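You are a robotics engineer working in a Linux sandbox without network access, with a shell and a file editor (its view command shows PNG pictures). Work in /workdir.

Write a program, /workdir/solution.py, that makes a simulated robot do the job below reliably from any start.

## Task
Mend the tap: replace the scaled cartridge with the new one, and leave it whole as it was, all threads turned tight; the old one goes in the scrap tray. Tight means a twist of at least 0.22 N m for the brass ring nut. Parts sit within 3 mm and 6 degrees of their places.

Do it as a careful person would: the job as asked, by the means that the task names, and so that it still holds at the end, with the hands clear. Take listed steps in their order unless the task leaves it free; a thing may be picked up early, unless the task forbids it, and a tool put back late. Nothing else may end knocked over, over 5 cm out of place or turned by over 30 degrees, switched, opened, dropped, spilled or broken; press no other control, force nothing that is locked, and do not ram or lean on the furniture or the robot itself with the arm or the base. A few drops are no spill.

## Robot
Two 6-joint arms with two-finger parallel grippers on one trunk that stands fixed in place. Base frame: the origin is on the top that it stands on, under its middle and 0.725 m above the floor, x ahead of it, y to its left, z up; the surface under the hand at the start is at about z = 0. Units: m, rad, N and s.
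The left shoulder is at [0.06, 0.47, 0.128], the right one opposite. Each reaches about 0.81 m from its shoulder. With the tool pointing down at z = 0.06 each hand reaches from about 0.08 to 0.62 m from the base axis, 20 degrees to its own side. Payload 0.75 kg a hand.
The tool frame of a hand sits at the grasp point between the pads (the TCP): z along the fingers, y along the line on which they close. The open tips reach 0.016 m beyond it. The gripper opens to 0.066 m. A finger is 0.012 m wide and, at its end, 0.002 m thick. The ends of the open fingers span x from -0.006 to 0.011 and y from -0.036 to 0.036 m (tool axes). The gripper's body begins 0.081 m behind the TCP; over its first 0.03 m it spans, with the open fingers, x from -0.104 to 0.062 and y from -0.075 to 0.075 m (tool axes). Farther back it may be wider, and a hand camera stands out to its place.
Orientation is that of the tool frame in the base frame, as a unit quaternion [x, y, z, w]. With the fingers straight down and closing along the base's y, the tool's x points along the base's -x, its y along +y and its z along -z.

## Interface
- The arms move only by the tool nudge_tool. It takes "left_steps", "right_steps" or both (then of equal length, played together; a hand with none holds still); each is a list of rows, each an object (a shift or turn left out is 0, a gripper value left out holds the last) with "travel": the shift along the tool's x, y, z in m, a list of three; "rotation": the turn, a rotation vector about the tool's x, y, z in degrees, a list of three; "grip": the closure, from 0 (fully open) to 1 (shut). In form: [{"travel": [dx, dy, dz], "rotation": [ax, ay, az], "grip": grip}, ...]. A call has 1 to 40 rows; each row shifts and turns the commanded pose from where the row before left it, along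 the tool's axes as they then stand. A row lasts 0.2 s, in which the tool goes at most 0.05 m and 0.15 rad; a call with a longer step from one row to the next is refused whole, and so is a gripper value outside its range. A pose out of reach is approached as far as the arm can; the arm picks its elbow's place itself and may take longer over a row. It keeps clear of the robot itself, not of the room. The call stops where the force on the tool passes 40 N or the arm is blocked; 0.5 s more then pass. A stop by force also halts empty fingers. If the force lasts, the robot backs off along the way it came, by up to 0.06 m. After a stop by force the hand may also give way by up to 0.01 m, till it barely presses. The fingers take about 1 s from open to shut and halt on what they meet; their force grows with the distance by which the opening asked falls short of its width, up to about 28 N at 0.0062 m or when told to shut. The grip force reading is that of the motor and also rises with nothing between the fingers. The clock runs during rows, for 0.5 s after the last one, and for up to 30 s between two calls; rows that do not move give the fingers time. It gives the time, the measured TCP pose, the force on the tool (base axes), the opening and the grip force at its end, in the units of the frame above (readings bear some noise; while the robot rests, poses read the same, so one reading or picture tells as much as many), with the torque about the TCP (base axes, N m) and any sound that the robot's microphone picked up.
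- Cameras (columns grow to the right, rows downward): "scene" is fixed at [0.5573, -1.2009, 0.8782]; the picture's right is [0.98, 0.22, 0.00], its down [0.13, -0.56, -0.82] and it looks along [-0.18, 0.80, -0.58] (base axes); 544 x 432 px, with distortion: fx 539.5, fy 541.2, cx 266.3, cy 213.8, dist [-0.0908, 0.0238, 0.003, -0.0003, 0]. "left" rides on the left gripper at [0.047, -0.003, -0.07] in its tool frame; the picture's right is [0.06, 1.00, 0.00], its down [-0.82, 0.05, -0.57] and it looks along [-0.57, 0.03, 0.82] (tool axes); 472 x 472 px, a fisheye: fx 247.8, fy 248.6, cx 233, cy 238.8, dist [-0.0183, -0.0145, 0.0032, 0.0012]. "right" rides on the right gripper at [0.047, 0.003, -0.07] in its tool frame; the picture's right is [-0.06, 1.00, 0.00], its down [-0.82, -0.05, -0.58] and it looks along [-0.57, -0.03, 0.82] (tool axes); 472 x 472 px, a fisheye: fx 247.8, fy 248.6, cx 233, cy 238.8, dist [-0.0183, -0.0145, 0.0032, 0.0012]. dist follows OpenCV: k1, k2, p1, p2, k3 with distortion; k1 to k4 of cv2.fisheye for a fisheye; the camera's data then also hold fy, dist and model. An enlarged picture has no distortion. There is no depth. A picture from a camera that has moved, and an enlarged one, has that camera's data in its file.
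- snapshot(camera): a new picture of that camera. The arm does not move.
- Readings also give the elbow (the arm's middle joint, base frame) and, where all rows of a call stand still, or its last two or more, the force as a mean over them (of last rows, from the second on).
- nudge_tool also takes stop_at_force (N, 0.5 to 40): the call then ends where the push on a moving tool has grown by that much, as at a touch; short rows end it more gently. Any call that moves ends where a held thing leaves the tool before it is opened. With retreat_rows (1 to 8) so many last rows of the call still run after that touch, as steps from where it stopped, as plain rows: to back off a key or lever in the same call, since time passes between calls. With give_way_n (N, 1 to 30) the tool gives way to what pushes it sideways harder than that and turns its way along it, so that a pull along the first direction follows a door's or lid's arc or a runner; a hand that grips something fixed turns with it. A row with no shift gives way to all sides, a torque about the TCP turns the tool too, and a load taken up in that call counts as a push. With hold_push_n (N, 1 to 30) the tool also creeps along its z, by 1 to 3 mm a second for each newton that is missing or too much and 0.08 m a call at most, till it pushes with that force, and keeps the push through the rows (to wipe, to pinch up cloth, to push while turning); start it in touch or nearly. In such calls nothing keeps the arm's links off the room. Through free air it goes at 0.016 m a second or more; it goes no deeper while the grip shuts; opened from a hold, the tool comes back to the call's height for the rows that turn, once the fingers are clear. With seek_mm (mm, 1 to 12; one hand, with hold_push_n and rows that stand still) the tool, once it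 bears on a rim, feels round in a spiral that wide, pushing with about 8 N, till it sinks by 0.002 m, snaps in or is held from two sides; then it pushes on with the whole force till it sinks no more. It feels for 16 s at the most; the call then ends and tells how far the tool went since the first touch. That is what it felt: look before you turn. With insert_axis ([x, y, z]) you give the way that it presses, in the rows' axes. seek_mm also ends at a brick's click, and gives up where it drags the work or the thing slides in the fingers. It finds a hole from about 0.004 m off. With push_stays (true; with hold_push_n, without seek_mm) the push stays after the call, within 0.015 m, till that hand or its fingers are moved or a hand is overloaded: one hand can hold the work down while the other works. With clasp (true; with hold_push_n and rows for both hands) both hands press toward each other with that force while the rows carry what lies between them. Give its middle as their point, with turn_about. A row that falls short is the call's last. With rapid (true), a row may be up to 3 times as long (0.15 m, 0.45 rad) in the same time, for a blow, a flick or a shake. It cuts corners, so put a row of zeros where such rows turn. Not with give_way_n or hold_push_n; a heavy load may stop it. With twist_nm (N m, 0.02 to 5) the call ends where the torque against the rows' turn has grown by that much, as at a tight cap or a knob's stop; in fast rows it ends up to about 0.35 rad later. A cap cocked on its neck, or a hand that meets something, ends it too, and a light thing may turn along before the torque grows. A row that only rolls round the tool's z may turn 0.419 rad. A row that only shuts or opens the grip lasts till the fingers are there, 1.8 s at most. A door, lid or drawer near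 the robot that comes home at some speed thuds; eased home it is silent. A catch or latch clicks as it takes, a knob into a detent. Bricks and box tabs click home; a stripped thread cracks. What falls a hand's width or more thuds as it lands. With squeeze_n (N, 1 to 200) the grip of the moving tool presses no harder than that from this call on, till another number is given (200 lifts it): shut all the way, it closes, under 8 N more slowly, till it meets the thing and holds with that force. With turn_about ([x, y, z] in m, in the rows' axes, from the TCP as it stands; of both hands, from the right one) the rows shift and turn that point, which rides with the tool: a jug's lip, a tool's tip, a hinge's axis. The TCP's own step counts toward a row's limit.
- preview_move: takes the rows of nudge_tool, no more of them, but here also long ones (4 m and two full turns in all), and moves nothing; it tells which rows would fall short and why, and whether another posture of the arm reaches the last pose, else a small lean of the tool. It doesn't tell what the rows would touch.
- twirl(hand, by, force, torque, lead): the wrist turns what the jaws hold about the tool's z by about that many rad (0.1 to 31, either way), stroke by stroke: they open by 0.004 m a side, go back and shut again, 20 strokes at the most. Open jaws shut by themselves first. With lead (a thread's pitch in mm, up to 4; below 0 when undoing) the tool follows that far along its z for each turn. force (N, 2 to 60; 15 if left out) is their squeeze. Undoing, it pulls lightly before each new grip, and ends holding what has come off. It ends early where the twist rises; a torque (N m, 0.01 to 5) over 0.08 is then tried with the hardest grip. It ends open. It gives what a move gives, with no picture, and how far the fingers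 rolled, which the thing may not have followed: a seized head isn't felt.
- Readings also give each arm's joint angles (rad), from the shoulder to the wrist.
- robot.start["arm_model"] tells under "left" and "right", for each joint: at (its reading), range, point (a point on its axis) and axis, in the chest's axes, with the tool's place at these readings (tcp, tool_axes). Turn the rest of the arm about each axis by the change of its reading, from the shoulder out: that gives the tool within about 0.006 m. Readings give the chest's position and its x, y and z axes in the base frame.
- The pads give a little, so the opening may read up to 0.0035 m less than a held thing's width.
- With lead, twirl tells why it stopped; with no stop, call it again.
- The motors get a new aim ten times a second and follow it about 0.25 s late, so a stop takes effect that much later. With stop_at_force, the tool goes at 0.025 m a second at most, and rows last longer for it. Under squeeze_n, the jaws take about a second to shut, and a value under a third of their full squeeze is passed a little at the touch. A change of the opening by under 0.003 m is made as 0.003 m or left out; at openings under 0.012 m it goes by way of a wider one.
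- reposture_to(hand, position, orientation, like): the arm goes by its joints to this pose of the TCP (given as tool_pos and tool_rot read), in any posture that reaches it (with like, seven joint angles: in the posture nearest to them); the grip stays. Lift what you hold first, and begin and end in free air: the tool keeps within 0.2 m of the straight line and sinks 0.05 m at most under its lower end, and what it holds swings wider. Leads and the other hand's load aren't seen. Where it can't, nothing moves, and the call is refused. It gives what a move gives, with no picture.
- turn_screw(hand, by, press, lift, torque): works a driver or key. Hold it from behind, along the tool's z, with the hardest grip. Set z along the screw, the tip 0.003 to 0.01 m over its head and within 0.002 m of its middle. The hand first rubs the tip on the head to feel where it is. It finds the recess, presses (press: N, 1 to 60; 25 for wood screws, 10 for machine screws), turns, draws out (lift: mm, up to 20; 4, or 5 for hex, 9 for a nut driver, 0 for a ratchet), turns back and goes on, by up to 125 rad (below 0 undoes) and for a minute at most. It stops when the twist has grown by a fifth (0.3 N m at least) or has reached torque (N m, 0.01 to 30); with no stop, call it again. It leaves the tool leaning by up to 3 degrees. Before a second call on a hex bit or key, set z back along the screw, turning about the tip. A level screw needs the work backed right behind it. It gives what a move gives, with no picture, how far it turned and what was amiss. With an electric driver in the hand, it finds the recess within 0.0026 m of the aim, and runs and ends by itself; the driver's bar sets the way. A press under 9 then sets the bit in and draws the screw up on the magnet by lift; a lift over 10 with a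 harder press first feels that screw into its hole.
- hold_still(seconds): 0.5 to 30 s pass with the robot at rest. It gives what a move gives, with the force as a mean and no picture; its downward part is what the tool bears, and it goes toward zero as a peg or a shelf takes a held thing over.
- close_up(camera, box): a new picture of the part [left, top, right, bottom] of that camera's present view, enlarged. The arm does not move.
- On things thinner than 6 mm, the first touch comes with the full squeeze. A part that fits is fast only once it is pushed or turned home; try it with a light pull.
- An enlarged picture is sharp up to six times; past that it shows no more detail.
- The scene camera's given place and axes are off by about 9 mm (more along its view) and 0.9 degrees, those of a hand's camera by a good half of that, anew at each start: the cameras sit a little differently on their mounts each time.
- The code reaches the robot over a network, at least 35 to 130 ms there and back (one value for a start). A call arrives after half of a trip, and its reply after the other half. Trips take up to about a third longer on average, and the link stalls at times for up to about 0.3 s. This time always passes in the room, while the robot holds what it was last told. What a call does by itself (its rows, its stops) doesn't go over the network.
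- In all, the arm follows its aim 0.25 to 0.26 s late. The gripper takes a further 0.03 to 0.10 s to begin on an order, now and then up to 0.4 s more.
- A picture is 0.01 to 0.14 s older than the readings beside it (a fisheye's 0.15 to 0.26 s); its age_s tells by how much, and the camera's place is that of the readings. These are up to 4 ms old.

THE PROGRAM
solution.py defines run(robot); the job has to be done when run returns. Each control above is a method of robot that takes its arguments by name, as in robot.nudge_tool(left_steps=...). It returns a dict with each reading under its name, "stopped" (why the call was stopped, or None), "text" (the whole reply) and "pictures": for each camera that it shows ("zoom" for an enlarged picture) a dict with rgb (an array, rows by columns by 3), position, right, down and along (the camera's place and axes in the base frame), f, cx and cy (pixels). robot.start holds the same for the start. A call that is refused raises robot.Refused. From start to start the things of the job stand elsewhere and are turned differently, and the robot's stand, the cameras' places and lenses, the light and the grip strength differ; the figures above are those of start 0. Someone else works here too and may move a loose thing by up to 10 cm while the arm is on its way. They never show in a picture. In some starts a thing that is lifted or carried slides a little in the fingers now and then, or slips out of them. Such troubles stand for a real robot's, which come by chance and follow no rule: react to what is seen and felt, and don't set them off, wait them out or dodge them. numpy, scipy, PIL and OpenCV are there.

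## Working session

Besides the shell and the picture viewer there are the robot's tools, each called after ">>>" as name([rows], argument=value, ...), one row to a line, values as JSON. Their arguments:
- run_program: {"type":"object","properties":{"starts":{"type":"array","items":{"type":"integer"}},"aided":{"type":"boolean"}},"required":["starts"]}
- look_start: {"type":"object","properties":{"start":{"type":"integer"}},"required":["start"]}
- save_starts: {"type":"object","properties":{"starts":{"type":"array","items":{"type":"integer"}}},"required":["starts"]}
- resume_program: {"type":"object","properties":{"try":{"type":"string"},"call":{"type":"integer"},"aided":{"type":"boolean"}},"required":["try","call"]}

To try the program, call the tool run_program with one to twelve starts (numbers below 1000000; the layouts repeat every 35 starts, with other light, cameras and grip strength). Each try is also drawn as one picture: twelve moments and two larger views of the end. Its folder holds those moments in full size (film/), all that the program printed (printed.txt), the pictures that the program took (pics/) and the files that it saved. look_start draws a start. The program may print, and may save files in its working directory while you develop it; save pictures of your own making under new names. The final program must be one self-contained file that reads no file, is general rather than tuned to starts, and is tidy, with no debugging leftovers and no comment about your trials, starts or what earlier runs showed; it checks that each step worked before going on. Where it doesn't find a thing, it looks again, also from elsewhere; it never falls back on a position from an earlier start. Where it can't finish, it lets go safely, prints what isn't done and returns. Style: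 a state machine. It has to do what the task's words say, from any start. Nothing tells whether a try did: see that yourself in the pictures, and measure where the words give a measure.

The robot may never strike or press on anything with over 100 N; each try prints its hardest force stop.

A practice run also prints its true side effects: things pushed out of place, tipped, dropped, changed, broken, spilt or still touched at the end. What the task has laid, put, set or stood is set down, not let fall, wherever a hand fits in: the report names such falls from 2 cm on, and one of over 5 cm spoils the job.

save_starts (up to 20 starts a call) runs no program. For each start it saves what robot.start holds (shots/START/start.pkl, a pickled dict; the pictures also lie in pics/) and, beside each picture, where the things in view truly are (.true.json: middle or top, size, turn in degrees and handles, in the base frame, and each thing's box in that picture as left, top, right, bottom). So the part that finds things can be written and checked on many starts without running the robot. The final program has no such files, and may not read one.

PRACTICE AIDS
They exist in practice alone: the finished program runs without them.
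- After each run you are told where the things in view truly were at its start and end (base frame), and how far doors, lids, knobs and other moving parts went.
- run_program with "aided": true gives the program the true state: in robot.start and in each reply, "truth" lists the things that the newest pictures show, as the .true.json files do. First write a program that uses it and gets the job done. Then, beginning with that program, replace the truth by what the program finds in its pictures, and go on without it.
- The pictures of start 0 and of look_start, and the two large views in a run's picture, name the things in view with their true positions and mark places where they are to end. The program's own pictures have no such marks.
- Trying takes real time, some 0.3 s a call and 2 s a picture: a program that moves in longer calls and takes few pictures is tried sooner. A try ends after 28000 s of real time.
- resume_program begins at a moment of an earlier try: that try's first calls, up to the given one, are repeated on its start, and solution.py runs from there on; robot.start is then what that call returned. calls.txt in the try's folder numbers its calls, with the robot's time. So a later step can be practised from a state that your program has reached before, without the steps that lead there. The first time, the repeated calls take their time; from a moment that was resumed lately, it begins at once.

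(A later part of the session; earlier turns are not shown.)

```bash
cd /workdir && wc -l src/*.py dev/*.py && cat src/p1_base.py
```

```text
   249 src/p1_base.py
   241 src/p2_arm.py
   155 src/p3_parts.py
   331 src/p4_scene.py
   320 src/p5_job.py
    64 dev/a0.py
    49 dev/base0.py
    19 dev/k0.py
    13 dev/off.py
    32 dev/run13.py
    26 dev/run17.py
    31 dev/run18.py
    75 dev/spy.py
    16 dev/t1.py
    15 dev/t2.py
    26 dev/t3.py
    24 dev/t4.py
    22 dev/t5.py
    27 dev/t6.py
    32 dev/t7.py
   140 dev/v0.py
    62 dev/x0.py
    83 dev/x1.py
  2052 total
"""Mend a mixer tap: swap its scaled cartridge for the new one.

The right hand does the work, guided by its own camera. The blue plate under the tap is the
landmark: it gives the work frame (origin on the tap's axis, z up from the table, the spout
toward -x) and, seen from several sides, the errors of the arm's joints and camera mount.
"""
from collections import Counter
from dataclasses import dataclass

import cv2
import numpy as np
from numpy.linalg import inv, norm
from scipy.ndimage import gaussian_filter1d
from scipy.spatial import cKDTree
from scipy.spatial.transform import Rotation

JOINTS = [0, 1, 3, 4, 5, 6]                       # the readings that belong to real joints
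STIFFNESS = np.array([43, 265, 227, 78, 37, 10])  # of the joints, N m per rad
REACH = 0.585                                     # from the shoulder to the wrist, with a margin
ROLL = 2.9                                        # the wrist's roll to either side, with a margin
PAD = np.array([0.0025, 0.0, 0.008])              # where the pads hold best, in the tool frame
TIP = np.array([0.003, 0.0, 0.0155])              # the ends of the fingers, in the tool frame
OPEN = 0.066                                      # the widest opening of the fingers
TOUCH = 4.0                                       # the force, beyond friction, that counts as a touch
ORIGIN = np.zeros(3)
UP = np.array([0.0, 0.0, 1.0])

BOARD = 0.012                                     # height of the board's top
TRAVEL = 0.205                                    # height at which the hand and its load clear the tap
PLATE_HALF = np.array([0.06, 0.07, 0.01435])
PLATE_MIDDLE = np.array([0.0, 0.0, 0.02765])
DOTS = np.array([[-0.008, -0.005, 0.024], [-0.008, 0.005, 0.024]])   # blue and red, on the lever
TRAY_HALF = np.array([0.05, 0.065])
TRAY_FLOOR = 0.016
NUT_HOME = 0.099                                  # height of the nut's foot when it is tight
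PITCH = 0.0015
STROKE = np.radians(300)
CALIBRATION_VIEWS = [                             # the wrist's roll, the tool's place and its lean
    (0.0, [0, 0, 0.25], (0, 0)), (0.0, [-0.04, 0.07, 0.22], (-0.25, 0)), (0.0, [-0.04, -0.07, 0.22], (0.25, 0)),
    (0.0, [0.06, 0, 0.22], (0, 0.3)), (0.0, [-0.07, 0, 0.22], (0, -0.2)),
    *[(roll, [0, 0, 0.195], (0, 0)) for roll in (0.0, 1.2, 2.4, -1.2, -2.4)]]


class Trouble(Exception):
    """A step did not work."""


# ---------------------------------------------------------------- geometry

def pose(rotation=np.eye(3), place=ORIGIN):
    matrix = np.eye(4)
    matrix[:3, :3], matrix[:3, 3] = rotation, place
    return matrix


def apply(frame, points):
    return np.asarray(points) @ frame[:3, :3].T + frame[:3, 3]


def unit(vectors):
    return vectors / np.maximum(norm(vectors, axis=-1, keepdims=True), 1e-12)


def about(vector):
    return Rotation.from_rotvec(vector).as_matrix()


def rotvec(rotation):
    return Rotation.from_matrix(rotation).as_rotvec()


def tidy(rotation):
    return Rotation.from_matrix(rotation).as_matrix()


def turned(yaw):
    return about([0.0, 0.0, yaw])


def motion(six):
    """The frame given by a shift and a rotation vector."""
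    return pose(about(six[3:]), six[:3])


def heading(vector):
    return np.arctan2(vector[1], vector[0])


def wrap(angle):
    return (angle + np.pi) % (2 * np.pi) - np.pi


def down(yaw, lean=0.0):
    """The tool pointing down, its camera looking toward the yaw, its fingers leaning that way too."""
    return turned(yaw) @ about([0.0, -lean, 0.0]) @ np.diag([-1.0, 1.0, -1.0])


def yaw_of(frame):
    """The yaw of an upright part, or of the tool as down() takes it."""
    return wrap(heading(frame[:, 1]) - np.pi / 2)


def raised(frame, rise):
    return pose(place=rise * UP) @ frame


def at_height(frame, height):
    return raised(frame, height - frame[2, 3])


def tilt(frame):
    return np.arccos(np.clip(frame[2, 2], -1.0, 1.0))


def solve(residuals, start, scale, spread, rounds=3):
    """Robust least squares; spread is how far from zero each unknown is expected to lie."""
    x = np.array(start, float)
    for _ in range(rounds):
        r = residuals(x)
        slopes = np.transpose([(residuals(x + 1e-6 * e) - r) / 1e-6 for e in np.eye(len(x))])
        weights = 1 / (1 + (r / scale) ** 2) ** 2 / scale ** 2
        curvature = slopes.T @ (slopes * weights[:, None]) + np.diag(1 / np.square(spread))
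        x -= np.linalg.solve(curvature, slopes.T @ (weights * r) + x / np.square(spread))
    return x


# ---------------------------------------------------------------- pictures

class View:
    """A picture of the hand camera, plain (a fisheye's) or enlarged, with the poses of camera and hand."""

    def __init__(self, picture, arm):
        self.rgb = picture["rgb"].astype(np.float32)
        self.focal = np.array([picture["f"], picture.get("fy", picture["f"])])
        self.centre = np.array([picture["cx"], picture["cy"]])
        self.bend = picture["dist"] if picture.get("model") == "fisheye" else None
        self.q, self.gap, self.tool = arm.q, arm.gap, arm.tool()
        self.pose = self.tool @ arm.mount

    def scale(self, point):
        """Pixels to the metre at this point."""
        return self.focal[0] / norm(point - self.pose[:3, 3])

    def stretch(self, angle):
        return 1 + sum(k * angle ** (2 * i + 2) for i, k in enumerate(self.bend))

    def project(self, points, camera=None):
        points = apply(inv(self.pose if camera is None else camera), points)
        if self.bend is None:
            flat = points[..., :2] / np.maximum(points[..., 2:], 1e-4)
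        else:
            angle = np.arctan2(norm(points[..., :2], axis=-1, keepdims=True), points[..., 2:])
            flat = unit(points[..., :2]) * angle * self.stretch(angle)
        return flat * self.focal + self.centre

    def rays(self, pixels):
        flat = (np.asarray(pixels, float) - self.centre) / self.focal
        if self.bend is None:
            local = unit(np.concatenate([flat, np.ones_like(flat[..., :1])], -1))
        else:
            angle = radius = norm(flat, axis=-1, keepdims=True)
            for _ in range(8):
                angle = radius / self.stretch(angle)
            local = np.concatenate([unit(flat) * np.sin(angle), np.cos(angle)], -1)
        return local @ self.pose[:3, :3].T

    def inside(self, pixels, margin=4):
        size = np.array(self.rgb.shape[1::-1])
        within = ((pixels > margin) & (pixels < size - 1 - margin)).all(-1)
        if self.bend is not None:
            within &= norm((pixels - self.centre) / self.focal, axis=-1) < 0.98
        return within

    def shows(self, points):
        """Which points lie in the picture and are not hidden by the fingers."""
        shown = self.inside(self.project(points))
        eye = apply(inv(self.tool), self.pose[:3, 3])
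        way = apply(inv(self.tool), points) - eye
        for back in (-0.001, 0.001, 0.004, 0.008, 0.013, 0.019, 0.026, 0.034, 0.043, 0.053, 0.064, 0.076):
            share = (TIP[2] - back - eye[2]) / np.maximum(way[..., 2], 1e-6)
            ahead = eye[0] + share * way[..., 0] - TIP[0]
            aside = np.abs(eye[1] + share * way[..., 1]) - self.gap / 2
            shown &= ((share > 1) | (np.abs(ahead) > 0.007 + 0.33 * back)
                      | (aside < -0.0015) | (aside > 0.004 + 0.3 * back))
        return shown

    def sample(self, pixels, image=None):
        columns, rows = np.moveaxis(pixels.astype(np.float32), -1, 0)
        image = self.rgb if image is None else image
        return cv2.remap(image, columns, rows, cv2.INTER_LINEAR, borderMode=cv2.BORDER_REPLICATE)

    def normals(self, points, outward, along):
        """The pixels of points on edges, and the edges' outward normals in the picture."""
        pixels = self.project(points)
        normals = unit(self.project(points + 1e-4 * along) - pixels)[:, ::-1] * [1, -1]
        away = ((self.project(points + 1e-4 * outward) - pixels) * normals).sum(1)
        return pixels, normals * np.where(away < 0, -1, 1)[:, None]

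    def profiles(self, pixels, normals, reach):
        """The colours across edges: offsets in pixels, and a row of colours for each edge point."""
        offsets = np.arange(-reach, reach + 0.1, 0.5)
        lines = pixels[:, None] + offsets[:, None] * normals[:, None]
        sideways = (normals[:, ::-1] * [1, -1])[:, None]
        return offsets, sum(self.sample(lines + k * sideways) for k in (-1, 0, 1)) / 3


class Map:
    """What a view shows on a square piece of a plane, which is the xy plane of a frame."""

    def __init__(self, view, frame, half, cell):
        steps = np.arange(-round(half / cell), round(half / cell) + 1) * cell
        self.cell = cell
        self.points = apply(frame, np.dstack([*np.meshgrid(steps, steps), np.zeros((len(steps),) * 2)]))
        self.rgb = view.sample(view.project(self.points))
        self.seen = view.shows(self.points)


def peaks(offsets, values):
    """Where along the offsets each row of values is highest."""
    best, rows = np.clip(values.argmax(1), 1, len(offsets) - 2), np.arange(len(values))
    before, top, after = (values[rows, best + k] for k in (-1, 0, 1))
    between = np.clip(0.5 * (before - after) / np.minimum(before - 2 * top + after, -1e-9), -1, 1)
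    return offsets[best] + between * (offsets[1] - offsets[0])


def summits(values, count, apart):
    """The cells of the highest peaks of a map that lie some cells apart."""
    values, found = values.astype(np.float32), []
    for _ in range(count):
        cell = np.unravel_index(values.argmax(), values.shape)
        found.append(cell)
        cv2.circle(values, (int(cell[1]), int(cell[0])), int(apart), -1e9, -1)
    return found


def blur(values, cells):
    return cv2.GaussianBlur(values.astype(np.float32), (0, 0), cells)


def ratio(rgb, top, bottom):
    return np.log((rgb[..., top] + 8) / (rgb[..., bottom] + 8))


def blueness(rgb):
    return ratio(rgb, 2, 0)


def redness(rgb):
    return ratio(rgb, 0, 1)
```

```bash
cd /workdir && cat src/p2_arm.py src/p3_parts.py
```

```text
# ---------------------------------------------------------------- arm

class Chain:
    """Kinematics of one arm, as its motors tell them."""

    def __init__(self, model, chest):
        self.zero = np.array(model["at"])[JOINTS]
        self.points = np.array(model["point"])[JOINTS] + chest
        self.axes = unit(np.array(model["axis"])[JOINTS])
        self.home = pose(tidy(np.transpose(model["tool_axes"])), model["tcp"] + chest)

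    def forward(self, q):
        """The tool's pose at these joint angles, and its Jacobian."""
        link, axes, points = np.eye(4), [], []
        turns = Rotation.from_rotvec(self.axes * (q - self.zero)[:, None]).as_matrix()
        for turn, point, axis in zip(turns, self.points, self.axes):
            axes.append(link[:3, :3] @ axis)
            points.append(apply(link, point))
            link = link @ pose(turn, point - turn @ point)
        tool = link @ self.home
        return tool, np.c_[np.cross(axes, tool[:3, 3] - points), axes].T

    def inverse(self, goal, q):
        """The joint angles, near q, that put the tool at the goal."""
        for _ in range(40):
            tool, jacobian = self.forward(q)
            error = np.r_[goal[:3, 3] - tool[:3, 3], rotvec(goal[:3, :3] @ tool[:3, :3].T)]
            if np.abs(error).max() < 1e-6:
                return q
            step = np.linalg.solve(jacobian.T @ jacobian + 1e-8 * np.eye(6), jacobian.T @ error)
            q = q + step * min(1.0, 0.4 / np.abs(step).max())
        raise Trouble("a pose is out of reach")


class Arm:
    """One arm with its hand camera. Its poses are the readings, corrected by what calibration found."""

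    def __init__(self, robot, side):
        start = robot.start
        self.robot, self.side = robot, side
        self.chain = Chain(start["arm_model"][side], np.round(start["chest position"], 3))
        self.shoulder = self.chain.points[1]
        self.wrist = apply(inv(self.chain.home), self.chain.points[4])
        self.told_mount = inv(self.chain.home) @ told_pose(start["pictures"][side])
        self.correct(np.zeros(12))
        self.sounds = []
        self.waist_stuck = False
        self.drag = 3.0                  # what friction adds to the upward force on the way down
        self.read(start)
        self.lens = View(start["pictures"][side], self)

    # --- the model

    def correct(self, errors):
        """Take on errors of the base's height, of the joints after the waist and of the camera's mount."""
        self.lift, self.offsets = errors[0], np.r_[0.0, errors[1:6]]
        self.mount = motion(errors[6:]) @ self.told_mount

    def read(self, reply):
        q = np.array(reply[self.side + "_joint angles"])[JOINTS]
        tool, jacobian = self.chain.forward(q)
        rounding, levers = reply[self.side + "_tool_pos"] - tool[:3, 3], jacobian[:3]
        self.q = q + levers.T @ np.linalg.solve(levers @ levers.T + 0.01 * np.eye(3), rounding)
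        self.borne = reply.get(self.side + "_mean force", reply[self.side + "_ft_force"])[2]
        self.twist = reply[self.side + "_ft_torque"][2]
        self.gap = reply[self.side + "_finger_gap"]
        self.stopped = reply["stopped"]
        self.sounds += [sound for sound in ("pop", "snap") if sound in str(reply.get("heard"))]

    def tool(self, q=None):
        return raised(self.chain.forward((self.q if q is None else q) + self.offsets)[0], self.lift)

    def height(self):
        return self.tool()[2, 3]

    def bearing(self, place):
        """The tool's yaw over this place with the wrist in the middle of its roll."""
        return heading(place[:2] - self.shoulder[:2])

    def roll(self, goal):
        return wrap(self.bearing(goal[:, 3]) - yaw_of(goal))

    def joints(self, goal, near=None):
        if near is None:
            near = np.array([self.bearing(goal[:, 3]), 0.3, 1.4, 0.0, 1.4, self.roll(goal)])
        return self.chain.inverse(raised(goal, -self.lift), near + self.offsets) - self.offsets

    def reaches(self, goal):
        return norm(apply(goal, self.wrist) - self.shoulder) < REACH

    def within_reach(self, goal):
        """The goal, drawn level toward the shoulder as far as is needed to reach it."""
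        for _ in range(100):
            if self.reaches(goal):
                break
            goal = pose(place=turned(self.bearing(goal[:, 3])) @ [-0.004, 0, 0]) @ goal
        return goal

    # --- pictures

    def view(self, picture):
        self.q = self.chain.inverse(told_pose(picture) @ inv(self.told_mount), self.q)
        return View(picture, self)

    def snapshot(self):
        return self.view(self.robot.snapshot(camera=self.side)["pictures"][self.side])

    def close_up(self, middle, half):
        """An enlarged view of a box with these half sides."""
        corners = middle + np.multiply(half, [[x, y, z] for x in (-1, 1) for y in (-1, 1) for z in (-1, 1)])
        pixels = self.lens.project(corners, self.tool() @ self.mount)
        size = np.array(self.lens.rgb.shape[1::-1])
        low = np.clip(pixels.min(0), 50, size - 90)
        high = np.clip(pixels.max(0), low + 40, size - 50)
        box = [int(edge) for edge in (*low, *high)]
        return self.view(self.robot.close_up(camera=self.side, box=box)["pictures"]["zoom"])

    # --- moves; the joints are soft, so each one shifts the command by what the measured pose lacks

    def nudge(self, rows, **options):
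        for first in range(0, len(rows), 40):
            self.read(self.robot.nudge_tool(**{self.side + "_steps": rows[first:first + 40]}, **options))
            if self.stopped:
                return

    def open_to(self, gap):
        self.nudge([{"grip": float(np.clip(1 - gap / OPEN, 0, 1))}])

    def follow(self, path):
        rows, before = [], self.chain.forward(self.q)[0]
        for q in path:
            after = self.chain.forward(q)[0]
            step, before = inv(before) @ after, after
            rows.append(row(step[:3, 3], rotvec(step[:3, :3])))
        self.nudge(rows + [row()] * 2)

    def move(self, goal, step=0.025):
        """Take the tool in a straight line to the goal. It comes to rest some millimetres off."""
        last, here = self.joints(goal), self.tool()
        way = goal[:3, 3] - here[:3, 3]
        turn = np.abs(last - self.q)[[0, 5]].sum() + norm(goal[:3, 2] - here[:3, 2])
        count = int(max(norm(way) / step, turn / 0.12)) + 1
        path = []
        for share in np.arange(1, count + 1) / count:
            q = self.q + share * (last - self.q)
            path.append(self.joints(pose(self.tool(q)[:3, :3], here[:3, 3] + share * way), q))
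        self.follow(path)
        if self.stopped:
            raise Trouble(self.stopped)

    def travel(self, goal):
        """Go to the goal, or as near as the arm reaches, high enough on the way to clear everything."""
        here, goal = self.tool(), self.within_reach(goal)
        if norm(goal[:2, 3] - here[:2, 3]) > 0.03 or norm(goal[:3, :3] - here[:3, :3]) > 0.3:
            if here[2, 3] < TRAVEL - 0.02:
                self.move(self.within_reach(at_height(here, TRAVEL + 0.01)))
            if goal[2, 3] < TRAVEL:
                self.move(self.within_reach(at_height(goal, TRAVEL)))
        self.move(goal)

    def miss(self, goal, tip):
        """How far, along the level, a point of the tool frame is from where the goal would put it."""
        return (apply(goal, tip) - apply(self.tool(), tip)) * [1, 1, 0]

    def steer(self, goal, rise, tip=PAD, gain=0.6):
        """One short step up or down that also brings the tip nearer to its vertical at the goal."""
        here, miss, waist = self.tool(), self.miss(goal, tip), self.q[0]
        across = turned(self.bearing(here[:, 3]))[:, 1]
        if self.waist_stuck and abs(miss @ across) > 0.0004:
            miss += 0.0007 * np.sign(miss @ across) * across
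        shift = np.clip(gain * miss, -0.004, 0.004) + rise * UP
        lean = rotvec(here[:3, :3].T @ goal[:3, :3])
        lean = np.clip(gain * (lean - np.clip(lean, -0.004, 0.004)), -0.02, 0.02)
        self.nudge([row(here[:3, :3].T @ shift - np.cross(lean, tip), lean)] + [row()] * 3)
        self.waist_stuck = abs(self.q[0] - waist) < 0.0005

    def descend(self, goal, tip=PAD, limit=TOUCH, fine=0.002, coarse=0.008, gain=0.6):
        """Come down to the goal in ever shorter steps. False if something bears the tool before that."""
        for _ in range(60):
            left = self.height() - goal[2, 3]
            if left < 0.4 * fine:
                return True
            self.steer(goal, -np.clip(left / 3, fine, coarse), tip, gain)
            if self.borne > self.drag + limit or self.stopped:
                break
        return False

    def trim(self, goal, tip=PAD, within=0.001):
        """Steer sideways until the tip is on its vertical, without letting the arm sink."""
        for _ in range(8):
            if norm(self.miss(goal, tip)) < within:
                return
            self.steer(goal, np.clip(0.5 * (goal[2, 3] - self.height()), 0.0, 0.002), tip)

    def pull(self, rise, limit=34.0):
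        """Draw the tool straight up by this much. False if it is held back."""
        goal = raised(self.tool(), rise)
        for _ in range(40):
            if self.height() > goal[2, 3]:
                return True
            self.steer(goal, 0.003, gain=0.4)
            if self.borne < -limit or self.stopped:
                break
        return False

    def push_more(self, newtons):
        """Wind the joints up so that the tool presses straight down this much harder."""
        torques = self.chain.forward(self.q)[1][:3].T @ (-newtons * UP)
        self.follow([self.q + torques / STIFFNESS])

    def ease(self):
        """Take the push off what the tool bears on."""
        for _ in range(6):
            if self.borne > self.drag + 2:
                self.steer(self.tool(), min((self.borne - self.drag) / 3000, 0.004), gain=0.0)

    def seek(self):
        """Let a part that bears on a rim feel its way in."""
        self.nudge([row()] * 10, hold_push_n=8, seek_mm=4, insert_axis=(-self.tool()[2, :3]).tolist())

    def spin(self, angle, step, pitch=0.0, **options):
        """Roll the tool about its own axis, following a thread of this pitch."""
        count = int(abs(angle) / step) + 1
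        self.nudge([row(pitch * angle / count / (2 * np.pi) * UP, angle / count * UP)] * count, **options)

    def mean_twist(self):
        readings = [self.twist]
        for _ in range(3):
            self.read(self.robot.hold_still(seconds=0.5))
            readings.append(self.twist)
        return np.mean(readings)


def row(travel=ORIGIN, rotation=ORIGIN):
    return {"travel": travel.tolist(), "rotation": np.degrees(rotation).tolist()}


def told_pose(picture):
    return pose(tidy(np.c_[picture["right"], picture["down"], picture["along"]]), picture["position"])


# ---------------------------------------------------------------- the parts and their outlines

@dataclass(eq=False)
class Part:
    """A round part. Its frame lies in the middle of its foot, z up; the lever's handle is toward -x."""
    name: str
    solids: tuple        # cylinders that hide what is behind them: radius, bottom, top
    rings: tuple         # round edges: radius, height, fillet
    width: float         # the opening of the fingers that hold it
    hold: float          # the height on it at which the pads take it
    seat: float          # the height of its foot in the tap
    rim: float           # the height of its foot where it may first catch on the way in
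    push: float          # the force with which it is lowered into its place
    tints: tuple         # between these lies its blueness, taken from that of the board

    @property
    def radius(self):
        return self.solids[0][0]

    @property
    def height(self):
        return self.solids[-1][2]


CARTRIDGE = dict(solids=((0.0175, 0.0, 0.035), (0.011, 0.035, 0.042), (0.0058, 0.042, 0.063)),
                 rings=((0.0175, 0.0, 0), (0.0172, 0.035, 0), (0.011, 0.035, 0), (0.0054, 0.063, 0)),
                 width=0.0107, hold=0.0555, seat=0.074, rim=0.107, push=14)
OLD = Part("scaled cartridge", tints=(-1.3, -0.2), **CARTRIDGE)
NEW = Part("new cartridge", tints=(0.6, 9), **CARTRIDGE)
NUT = Part("brass ring nut", ((0.0245, 0.0, 0.014),), ((0.0245, 0.0, 0), (0.0243, 0.014, 0), (0.0115, 0.014, 0)),
           width=0.048, hold=0.011, seat=0.1035, rim=0.108, push=5, tints=(-9, -0.9))
DOME = Part("chrome dome", ((0.028, 0.0, 0.016), (0.022, 0.016, 0.023)),
            ((0.028, 0.0, 0), (0.028, 0.023, 0.008), (0.012, 0.023, 0)),
            width=0.055, hold=0.0105, seat=0.097, rim=0.114, push=6, tints=(-0.5, 0.4))
LEVER = Part("tap lever", ((0.021, 0.0, 0.024),), ((0.021, 0.024, 0.002), (0.0192, 0.024, 0)),
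             width=0.0412, hold=0.012, seat=0.121, rim=0.137, push=6, tints=(-0.5, 0.4))
HANDLE = np.array([[-0.022, -0.010, 0.022], [-0.075, -0.010, 0.022], [-0.075, 0.010, 0.022], [-0.022, 0.010, 0.022]])


def behind(solids, eye, points):
    """Which points upright cylinders about the z axis hide from the eye."""
    way = points - eye
    hidden = np.zeros(points.shape[:-1], bool)
    nearest = -(way[..., :2] @ eye[:2]) / np.maximum((way[..., :2] ** 2).sum(-1), 1e-12)
    for radius, bottom, top in solids:
        ends = np.clip([(z - eye[2]) / (way[..., 2] + 1e-12) for z in (bottom, top)], 0, 1)
        share = np.clip(nearest, ends.min(0), ends.max(0))
        hidden |= (ends.min(0) < ends.max(0)) & (norm(eye[:2] + share[..., None] * way[..., :2], axis=-1) < radius)
    return hidden


def circle(radius, spacing=0.0015):
    """Outward and tangent directions round a level circle."""
    angles = np.linspace(0, 2 * np.pi, int(2 * np.pi * radius / spacing) + 12, endpoint=False)
    outward = np.c_[np.cos(angles), np.sin(angles), 0 * angles]
    return outward, np.cross(UP, outward)


def segment(first, last, outward, spacing=0.0015):
    """Points along a straight edge, with their outward and tangent directions."""
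    points = np.linspace(first, last, int(norm(last - first) / spacing) + 3)[1:-1]
    return points, np.broadcast_to(outward, points.shape), np.broadcast_to(unit(last - first), points.shape)


def outline(part, view, frame):
    """The part's edges that the view can show: points, outward and tangent directions, in the part's frame."""
    eye, edges = apply(inv(frame), view.pose[:3, 3]), []
    for radius, height, fillet in part.rings:
        outward, along = circle(radius)
        points = (radius - fillet) * outward + (height - fillet) * UP
        if fillet:
            side = unit(np.cross(points - eye, along))
            side *= np.sign(side[:, 2:])
            rounded = (side * outward).sum(1) > 0
            points, outward, along = (points + fillet * side)[rounded], side[rounded], along[rounded]
        edges.append((points, outward, along))
    for radius, bottom, top in part.solids[:1 if part is DOME else None]:
        if norm(eye[:2]) > radius:
            for sign in (-1, 1):
                side = turned(heading(eye) + sign * np.arccos(radius / norm(eye[:2])))[:, 0]
                edges.append(segment(radius * side + bottom * UP, radius * side + top * UP, side))
    if part is LEVER:
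        edges += [segment(a, b, np.cross(UP, unit(b - a)), 0.003) for a, b in zip(HANDLE, HANDLE[1:])]
        outward, along = circle(0.003)
        edges += [(dot + 0.003 * outward, outward, along) for dot in DOTS]
    points, outward, along = (np.vstack(column) for column in zip(*edges))
    cores = [(radius - 0.0007, bottom + 0.0005, top - 0.002) for radius, bottom, top in part.solids]
    shown = ~behind(cores, eye, points) & view.shows(apply(frame, points))
    return points[shown], outward[shown], along[shown]


def in_picture(view, frame, points, outward, along):
    return view.normals(apply(frame, points), outward @ frame[:3, :3].T, along @ frame[:3, :3].T)


def likeliest(part, view, frames, grain):
    """Of these poses, about a grain apart, the one that lays the part's outline on the most edges."""
    middle = frames[len(frames) // 2]
    points, outward, along = outline(part, view, middle)
    if len(points) < 20:
        return middle
    normals = in_picture(view, middle, points, outward, along)[1]
    soft = max(0.45 * grain * view.scale(middle[:3, 3]), 1.0)
    shades = blur(np.log(view.rgb + 30), soft)
    pixels = view.project(np.array([apply(frame, points) for frame in frames]))
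    steps = view.sample(pixels + soft * normals, shades) - view.sample(pixels - soft * normals, shades)
    return frames[np.tanh(norm(steps, axis=-1) / 0.2).mean(1).argmax()]


def refine(part, view, frame, axes, spread):
    """Pull the part's pose onto the edges near its outline. It may move in the given axes by about the spread.

    Gives the pose and the share of the outline that then lies on an edge."""
    scale, share = view.scale(frame[:3, 3]), 0.0
    for reach in (0.002, 0.0012, 0.0008):
        points, outward, along = outline(part, view, frame)
        if len(points) < 20:
            return frame, 0.0
        pixels, normals = in_picture(view, frame, points, outward, along)
        span = max(reach * scale, 2.0)
        offsets, colours = view.profiles(pixels, normals, round(span) + 4)
        steps = norm(gaussian_filter1d(np.log(colours + 30), 2.0, axis=1, order=1, mode="nearest"), axis=-1)
        crests = (steps > np.roll(steps, 1, 1)) & (steps >= np.roll(steps, -1, 1)) & (np.abs(offsets) <= span)
        merit = crests * (steps > 0.012) * np.tanh(steps / 0.08) * (1.5 - (offsets / span) ** 2)
        found = merit.max(1) > 0
        marks, normals = (pixels + offsets[merit.argmax(1), None] * normals)[found], normals[found]
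        local = apply(inv(axes) @ frame, points[found])

        def misses(x):
            return ((view.project(apply(axes @ motion(x), local)) - marks) * normals).sum(1) / scale

        x = solve(misses, np.zeros(6), 0.6 * reach, spread)
        frame = axes @ motion(x) @ inv(axes) @ frame
        share = (np.abs(misses(x)) < 0.0005).sum() / len(points)
    return frame, share


def surface(solids):
    return np.vstack([radius * circle(radius, 0.02)[0] + z * UP for radius, *ends in solids for z in ends])


def bulk(part):
    """Points that mark out the room that the part takes."""
    return np.vstack([surface(part.solids)] + [HANDLE, (HANDLE[:-1] + HANDLE[1:]) / 2] * (part is LEVER))


def clearance(tool, gap, points):
    """About how far the nearest of these points is from the fingers and the gripper's body."""
    x, y, z = apply(inv(tool), points).T
    back = TIP[2] - z
    fingers = np.max([np.abs(x - TIP[0]) - 0.008 - 0.33 * back, np.abs(y) - gap / 2 - 0.003 - 0.35 * back, -back], 0)
    body = np.max([x - 0.065, -0.105 - x, np.abs(y) - 0.075, z + 0.07], 0)
    return np.minimum(fingers, body).min()
```

```bash
cd /workdir && cat src/p4_scene.py
```

```text
# ---------------------------------------------------------------- the plate and the lever's dots

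def tap_hides(eye, points):
    """Which points (tap frame) the whole tap may hide from the eye."""
    hidden = behind(((0.031, 0.045, 0.12), (0.023, 0.12, 0.146)), eye, points)
    for x in np.arange(-0.035, -0.12, -0.013):
        bars = [(0.013, 0.06, 0.092)] + [(0.013, 0.138, 0.146)] * int(x > -0.08)
        hidden |= behind(bars, eye - [x, 0, 0], points - [x, 0, 0])
    return hidden


def plate_outline(eye, fillet=0.003):
    """The plate's silhouette from the eye: points, outward and tangent directions, in the tap frame."""
    eye, half, edges = eye - PLATE_MIDDLE, PLATE_HALF - fillet, []
    for axis, along in enumerate(np.eye(3)):
        others = [(axis + 1) % 3, (axis + 2) % 3]
        for signs in ((-1, -1), (-1, 1), (1, -1), (1, 1)):
            if (signs * eye[others] > PLATE_HALF[others]).sum() == 1:
                corner = np.zeros(3)
                corner[others] = signs
                side = unit(np.cross(corner * half - eye, along))
                side *= np.sign(side @ corner)
                middle = PLATE_MIDDLE + corner * half + fillet * side
                edges.append(segment(middle - along * half, middle + along * half, side, 0.003))
    return [np.vstack(column) for column in zip(*edges)]


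def plate_marks(view, tap, reach):
    """Where the view shows the plate's outline: its points (tap frame), their pixels and normals."""
    eye = apply(inv(tap), view.pose[:3, 3])
    points, outward, along = plate_outline(eye)
    pixels, normals = in_picture(view, tap, points, outward, along)
    offsets, colours = view.profiles(pixels, normals, reach + 3)
    fall = -gaussian_filter1d(blueness(colours), 2.5, axis=1, order=1, mode="nearest")
    pixels += peaks(offsets, fall * (np.abs(offsets) <= reach))[:, None] * normals
    offsets, colours = view.profiles(pixels, normals, 7)
    inner, outer = colours[:, offsets <= -3].mean(1), colours[:, offsets >= 3].mean(1)
    tint = colours[..., 2] * np.exp(-blueness(outer))[:, None] - colours[..., 0]
    fall = -gaussian_filter1d(tint, 2.0, axis=1, order=1, mode="nearest")
    pixels += peaks(offsets, fall * (np.abs(offsets) <= 2.5))[:, None] * normals
    good = (blueness(inner) > np.maximum(blueness(outer) + 0.15, 0.08)) & (outer[:, 1] > 0.6 * inner[:, 1])
    good &= view.inside(pixels, 6) & view.shows(apply(tap, points)) & ~tap_hides(eye, points)
    return points[good], pixels[good], normals[good]


def mark_misses(view, tap, marks, camera=None):
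    points, pixels, normals = marks
    return ((view.project(apply(tap, points), camera) - pixels) * normals).sum(1)


def fit_plate(view, tap, reaches, spread):
    """Pull the tap's pose onto the plate in one view. Gives it with the marks that it fits."""
    for reach in reaches:
        marks = plate_marks(view, tap, reach)
        change = solve(lambda x: mark_misses(view, tap @ motion(x), marks), np.zeros(6), max(reach / 3, 0.7), spread)
        tap = tap @ motion(change)
    close = np.abs(mark_misses(view, tap, marks)) < 1
    return tap, [column[close] for column in marks]


def centre_on_plate(view, tap):
    """Shift a rough pose of the tap onto the blue patch nearby."""
    top = Map(view, raised(tap, 0.04), 0.15, 0.002)
    blue = blur(blueness(top.rgb), 1.0)
    patch = np.clip((blue - np.median(blue[top.seen]) - 0.1) / 0.2, 0, 1) * top.seen
    steps = np.abs(np.arange(-45, 46) * top.cell)
    shape = np.where((steps < PLATE_HALF[0]) & (steps[:, None] < PLATE_HALF[1]), 1.0, -2.0)
    cell, = summits(cv2.filter2D(patch, -1, shape, borderType=cv2.BORDER_CONSTANT), 1, 1)
    return pose(tap[:3, :3], top.points[cell] * [1, 1, 0])


def blue_patches(view):
    """Middles of patches that are of the plate's size and bluer than what lies round them."""
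    top = Map(view, pose(place=[*view.tool[:2, 3], 0.04]), 0.4, 0.005)
    blue = blur(blueness(top.rgb), 1.0)
    raw = np.clip(blue * 100 + 128, 0, 255).astype(np.uint8)
    ground = cv2.morphologyEx(raw, cv2.MORPH_OPEN, cv2.getStructuringElement(cv2.MORPH_ELLIPSE, (13, 13)))
    patch = np.clip((blue - np.percentile(ground[top.seen] / 100 - 1.28, 90) - 0.1) / 0.2, 0, 1) * top.seen
    return [top.points[cell] for cell in summits(blur(patch, 9), 3, 20)]


def find_dots(view, place, half):
    """The pose of a lever that stands upright near this place, by its blue and its red dot; or None."""
    top = Map(view, pose(place=place + LEVER.height * UP), half, 0.0007)
    blue, red = ((blur(tint, 2) - blur(tint, 7)) * top.seen for tint in (blueness(top.rgb), redness(top.rgb)))
    pairs = [(min(blue[b], red[r]), top.points[b], top.points[r])
             for b in summits(blue, 8, 8) for r in summits(red, 8, 8)
             if abs(norm(top.points[b] - top.points[r]) - 0.01) < 0.0015]
    strength, blue_dot, red_dot = max(pairs, key=lambda pair: pair[0], default=(0, None, None))
    if strength < 0.15:
        return None
    rotation = turned(heading(red_dot - blue_dot) - np.pi / 2)
    return pose(rotation, (blue_dot + red_dot) / 2 - rotation @ DOTS.mean(0))


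def dot_marks(view, tap):
    """Marks, as plate_marks gives them, for the dots of the lever on the tap."""
    points, pixels = DOTS + LEVER.seat * UP, []
    for point, tint in zip(points, ([-1, 0, 1], [1, -1, 0])):
        top = Map(view, tap @ pose(place=point), 0.0065, 0.0002)
        strength = top.rgb @ tint
        strength -= np.median(strength)
        weights = np.clip(strength / max(strength.max(), 1), 0.3, 0.7) - 0.3 + 1e-9
        pixels.append(view.project(np.average(top.points.reshape(-1, 3), 0, weights.ravel())))
    return np.repeat(points, 8, 0), np.repeat(pixels, 8, 0), np.tile(np.eye(2), (8, 1))


# ---------------------------------------------------------------- the scene

class Scene:
    """What the hand camera has found out about the tap and the things round it."""

    def __init__(self, arm):
        self.arm = arm
        self.tap = None
        self.tray = None
        self.loose = {}           # the pose of each part that lies about, as last seen
        self.grey = None          # the board's colour
        self.spots = None         # points of the board, and the free room round each
        self.room = None

    # --- the tap

    def find_tap(self):
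        """Look down from several places in front of the arm for a blue plate with the dots over it."""
        arm = self.arm
        for bearing, distance in ((0.9, 0.34), (0.4, 0.28), (1.2, 0.38), (0.7, 0.24), (-0.1, 0.28)):
            place = arm.shoulder * [1, 1, 0] + turned(bearing) @ [distance, 0, 0.32]
            arm.travel(pose(down(bearing, -0.25), place))
            for patch in blue_patches(arm.snapshot()):
                foot = np.r_[patch[:2], LEVER.seat]
                lever = find_dots(arm.close_up(foot + LEVER.height * UP, [0.06, 0.06, 0]), foot, 0.06)
                if lever is not None:
                    self.tap = at_height(lever, 0.0)
                    return
        raise Trouble("the tap was not found")

    def over_tap(self, roll, place, lean=(0, 0)):
        """A pose of the tool, given in axes on the tap that point away from the shoulder."""
        axes = pose(turned(self.arm.bearing(self.tap[:, 3])), self.tap[:3, 3])
        return axes @ pose(about([*lean, 0]) @ down(-roll), place)

    def calibrate(self):
        """Fit the tap's pose and the arm's errors to views of the plate and the dots from all sides."""
        arm, free, views, marks = self.arm, [0.01] * 3 + [0.04] * 3, [], []
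        for roll, place, lean in CALIBRATION_VIEWS:
            arm.move(arm.within_reach(self.over_tap(roll, place, lean)))
            view = arm.close_up(apply(self.tap, [0, 0, 0.06]), [0.08, 0.08, 0.04])
            tap, found = fit_plate(view, centre_on_plate(view, self.tap), (25, 15, 8, 4, 3), free)
            if not views and len(found[0]) > 60:
                self.tap = pose(turned(yaw_of(tap)), apply(tap, [0, 0, 0.08]) * [1, 1, 0])
            views.append(view)
            marks.append(found)
        rough, x = self.tap, np.zeros(15)
        spread = [0.02, 0.02, 0.05] + [0.005] + [0.01, 0.01, 0.05, 0.05, 0.03] + [0.005] * 6

        def misses(x):
            self.tap = rough @ pose(turned(x[2]), [x[0], x[1], 0])
            arm.correct(x[3:])
            return np.concatenate([mark_misses(view, self.tap, found, arm.tool(view.q) @ arm.mount)
                                   for view, found in zip(views, marks)])

        for scales in ((50, 15, 5, 2), (2, 1), (2, 1)):
            for scale in scales:
                x = solve(misses, x, scale, spread, 2)
            left = np.abs(misses(x))
            for k, view in enumerate(views):
                view.tool = arm.tool(view.q)
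                view.pose = view.tool @ arm.mount
                tap, found = fit_plate(view, self.tap, (8, 3), free)
                marks[k] = [np.vstack(pair) for pair in zip(found, dot_marks(view, tap))]
        if (left < 1).sum() < 60 * len(views):
            arm.correct(np.zeros(12))
            raise Trouble("the views of the plate do not agree")

    def check_tap(self):
        """The tap stands loose: see from above it whether it has shifted."""
        view = self.arm.close_up(apply(self.tap, PLATE_MIDDLE), [0.085, 0.085, 0.015])
        tap, marks = fit_plate(view, self.tap, (12, 6, 3), [0.003, 0.003, 1e-6, 1e-6, 1e-6, 0.03])
        if len(marks[0]) > 40:
            self.tap = pose(turned(yaw_of(tap)), tap[:3, 3] * [1, 1, 0])

    # --- the parts

    def looks_like(self, part, view, frame):
        """Whether the colours at this pose are the part's."""
        if part is LEVER:
            blue, red = view.sample(view.project(apply(frame, DOTS))[None])[0]
            return blueness(blue) - blueness(self.grey) > 0.2 and redness(red) - redness(self.grey) > 0.2
        radius, _, top = part.solids[0]
        points = apply(frame, 0.85 * radius * circle(radius)[0] + top * UP)
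        points = points[view.shows(points)]
        if len(points) < 10:
            return False
        tint = np.median(blueness(view.sample(view.project(points)[None]))) - blueness(self.grey)
        return part.tints[0] < tint < part.tints[1]

    def locate(self, part, guess, reach=0.012):
        """The pose of a part that stands upright within this reach of the guess, or None."""
        size = (0.05 if part is LEVER else part.radius) + reach
        view = self.arm.close_up(apply(guess, part.height / 2 * UP), [size, size, part.height / 2])
        if part is LEVER:
            guess, reach = find_dots(view, guess[:3, 3], reach + 0.02), 0.001
            if guess is None:
                return None
        grain = max(reach / 14, 0.001)
        steps = np.arange(-reach, reach + grain / 2, grain)
        frame = likeliest(part, view, [pose(place=[x, y, 0]) @ guess for x in steps for y in steps], grain)
        frame, share = refine(part, view, frame, frame, [0.003, 0.003, 0.0002, 1e-4, 1e-4, 0.05])
        return frame if share > 0.6 and self.looks_like(part, view, frame) else None

    def on_tap(self, part, foot):
        return self.locate(part, raised(self.tap, foot), 0.003)

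    def in_hand(self, part, grasp):
        """The pose of the held part in the tool frame, seen anew, or None. It may have slid or swung."""
        middle = apply(self.arm.tool() @ grasp, part.height / 2 * UP)
        view = self.arm.close_up(middle, [0.04, 0.04, part.height / 2])
        pads, tool = view.tool @ pose(place=PAD), view.tool
        steps, swings = np.arange(-4, 5) * 0.0015, np.arange(-4, 5) * 0.05
        frames = [pads @ motion([x, 0, z, 0, swing, 0]) @ inv(pads) @ tool @ grasp
                  for x in steps for z in steps for swing in swings]
        spread = [0.002, 0.0005, 0.001, 0.003, 0.02, 0.03 if part is LEVER else 0.003]
        fits = [refine(part, view, frame, pads, spread) for frame in (tool @ grasp, likeliest(part, view, frames, 0.0015))]
        frame, share = fits[int(fits[1][1] > fits[0][1] + 0.05)]
        return inv(tool) @ frame if share > 0.55 else None

    def round_views(self):
        """Wide views to all sides from over the tap, one after the other."""
        rolls = np.array([-2.4, -1.2, 0.0, 1.2, 2.4]) * (-1 if self.arm.q[5] > 0 else 1)
        for roll in rolls:
            self.arm.travel(self.over_tap(roll, [0, 0, 0.25]))
            yield self.arm.snapshot()

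    def sightings(self, part, view):
        """Places where the view shows a small thing of about the part's colour."""
        top = Map(view, raised(self.tap, BOARD + part.solids[0][2] * 0.7), 0.5, 0.003)
        ground = cv2.medianBlur(top.rgb.astype(np.uint8), 35).astype(np.float32)
        odd = norm(np.log((top.rgb + 20) / (ground + 20)), axis=-1)
        tint = blueness(top.rgb) - blueness(self.grey)
        odd = np.clip(odd / 0.3 - 0.5, 0, 1) * (tint > part.tints[0]) * (tint < part.tints[1])
        odd *= top.seen & ~tap_hides(apply(inv(self.tap), view.pose[:3, 3]), apply(inv(self.tap), top.points))
        size = blur(odd, 4) - blur(odd, 14)
        return [top.points[cell] * [1, 1, 0] + BOARD * UP for cell in summits(size, 4, 12) if size[cell] > 0.2]

    def spot_part(self, part, view):
        """Look closely at each sighting of the part in the present view. True if one of them is the part."""
        for place in self.sightings(part, view):
            frame = self.locate(part, pose(place=place), 0.035 if part is LEVER else 0.02)
            if frame is not None:
                self.loose[part] = frame
                return True
        return False

    def search(self, part):
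        """Find a loose part again: round where it was, then round the tap."""
        arm = self.arm
        if part in self.loose:
            place = self.loose.pop(part)[:3, 3]
            for turn in (0.0, 2.0, -2.0):
                arm.travel(at_height(pose(down(arm.bearing(place) + turn), place), TRAVEL))
                if self.spot_part(part, arm.snapshot()):
                    return
        if not any(self.spot_part(part, view) for view in self.round_views()):
            raise Trouble(f"the {part.name} was not found")

    # --- the tray and the board

    def spot_tray(self, view):
        """Take the tray's pose from the view if that shows enough of it."""
        top = Map(view, raised(self.tap, 0.033), 0.6, 0.004)
        red = (redness(top.rgb) - redness(self.grey) > 0.65) & top.seen
        red = cv2.morphologyEx(red.astype(np.uint8), cv2.MORPH_OPEN, np.ones((3, 3)))
        count, labels = cv2.connectedComponents(cv2.dilate(red, np.ones((9, 9))))
        for label in range(1, count):
            points = top.points[(labels == label) & (red > 0)]
            middle, sides, angle = cv2.minAreaRect(points[:, :2].astype(np.float32))
            if np.abs(np.sort(sides) - 2 * TRAY_HALF).max() < 0.022 and len(points) * top.cell ** 2 > 0.008:
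                yaw = np.radians(angle + 90 * (sides[0] > sides[1]))
                self.tray = pose(turned(yaw), [*middle, TRAY_FLOOR])
                return True
        return False

    def survey(self):
        """Find the tray, the new cartridge and the free parts of the board."""
        view = self.arm.snapshot()
        ring = apply(self.tap, 0.105 * circle(0.105)[0] + BOARD * UP)
        self.grey = np.median(view.sample(view.project(ring[view.shows(ring)])[None])[0], axis=0)
        bare = taken = 0
        for view in self.round_views():
            top = Map(view, raised(self.tap, BOARD), 0.45, 0.004)
            shade = np.log((blur(top.rgb, 0.7) + 8) / (self.grey + 8))
            grey = (np.ptp(shade, axis=-1) < 0.2) & (np.abs(shade[..., 1]) < 0.6)
            bare, taken = bare + (top.seen & grey), taken + (top.seen & ~grey)
            if self.tray is None:
                self.spot_tray(view)
            if NEW not in self.loose:
                self.spot_part(NEW, view)
        room = cv2.distanceTransform((bare > taken).astype(np.uint8), cv2.DIST_L2, 5) * top.cell
        labels = cv2.connectedComponents((room > 0.01).astype(np.uint8))[1]
        beside_tap = (norm(top.points - self.tap[:3, 3], axis=-1) < 0.13) & (room > 0.02)
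        board = np.isin(labels, labels[beside_tap])
        self.spots, self.room = top.points[board], room[board]
        if not board.any():
            raise Trouble("no free place was seen on the board")

    def obstacles(self, but=None):
        """Points on the tap and on the things that lie about."""
        spout = [[x, y, z] for x in np.arange(-0.125, 0, 0.01) for y in (-0.01, 0.01) for z in (0.065, 0.09)]
        plate = [[x, y, 0.042] for x in np.linspace(-0.06, 0.06, 13) for y in np.linspace(-0.07, 0.07, 15)]
        column = surface(((0.028, 0.06, 0.08), (0.028, 0.1, 0.12), (0.006, 0.13, 0.137)))
        clouds = [apply(self.tap, np.vstack([spout, plate, column]))]
        if self.tray is not None:
            steps = np.linspace(-1, 1, 14)
            rim = [(*(TRAY_HALF * (x, y)), 0.021) for x in steps for y in steps if max(abs(x), abs(y)) == 1]
            clouds.append(apply(self.tray, rim))
        for part, frame in self.loose.items():
            if part is not but:
                clouds.append(apply(frame, bulk(part)))
        return np.vstack(clouds)

    def free_spot(self, part):
        """A place to stand a part: well on the board, clear of all else, and handy for the arm."""
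        clear = cKDTree(self.obstacles(part)[:, :2]).query(self.spots[:, :2])[0]
        from_tap = norm(self.spots[:, :2] - self.tap[:2, 3], axis=1)
        from_shoulder = norm(self.spots[:, :2] - self.arm.shoulder[:2], axis=1)
        lacks = (3 * np.maximum(0.055 - self.room, 0) + 2 * np.maximum(0.08 - clear, 0) + np.maximum(0.16 - from_tap, 0)
                 + np.maximum(np.abs(from_shoulder - 0.35) - 0.12, 0))
        return self.spots[np.argmin(10 * lacks + from_tap + 0.3 * from_shoulder)]
```

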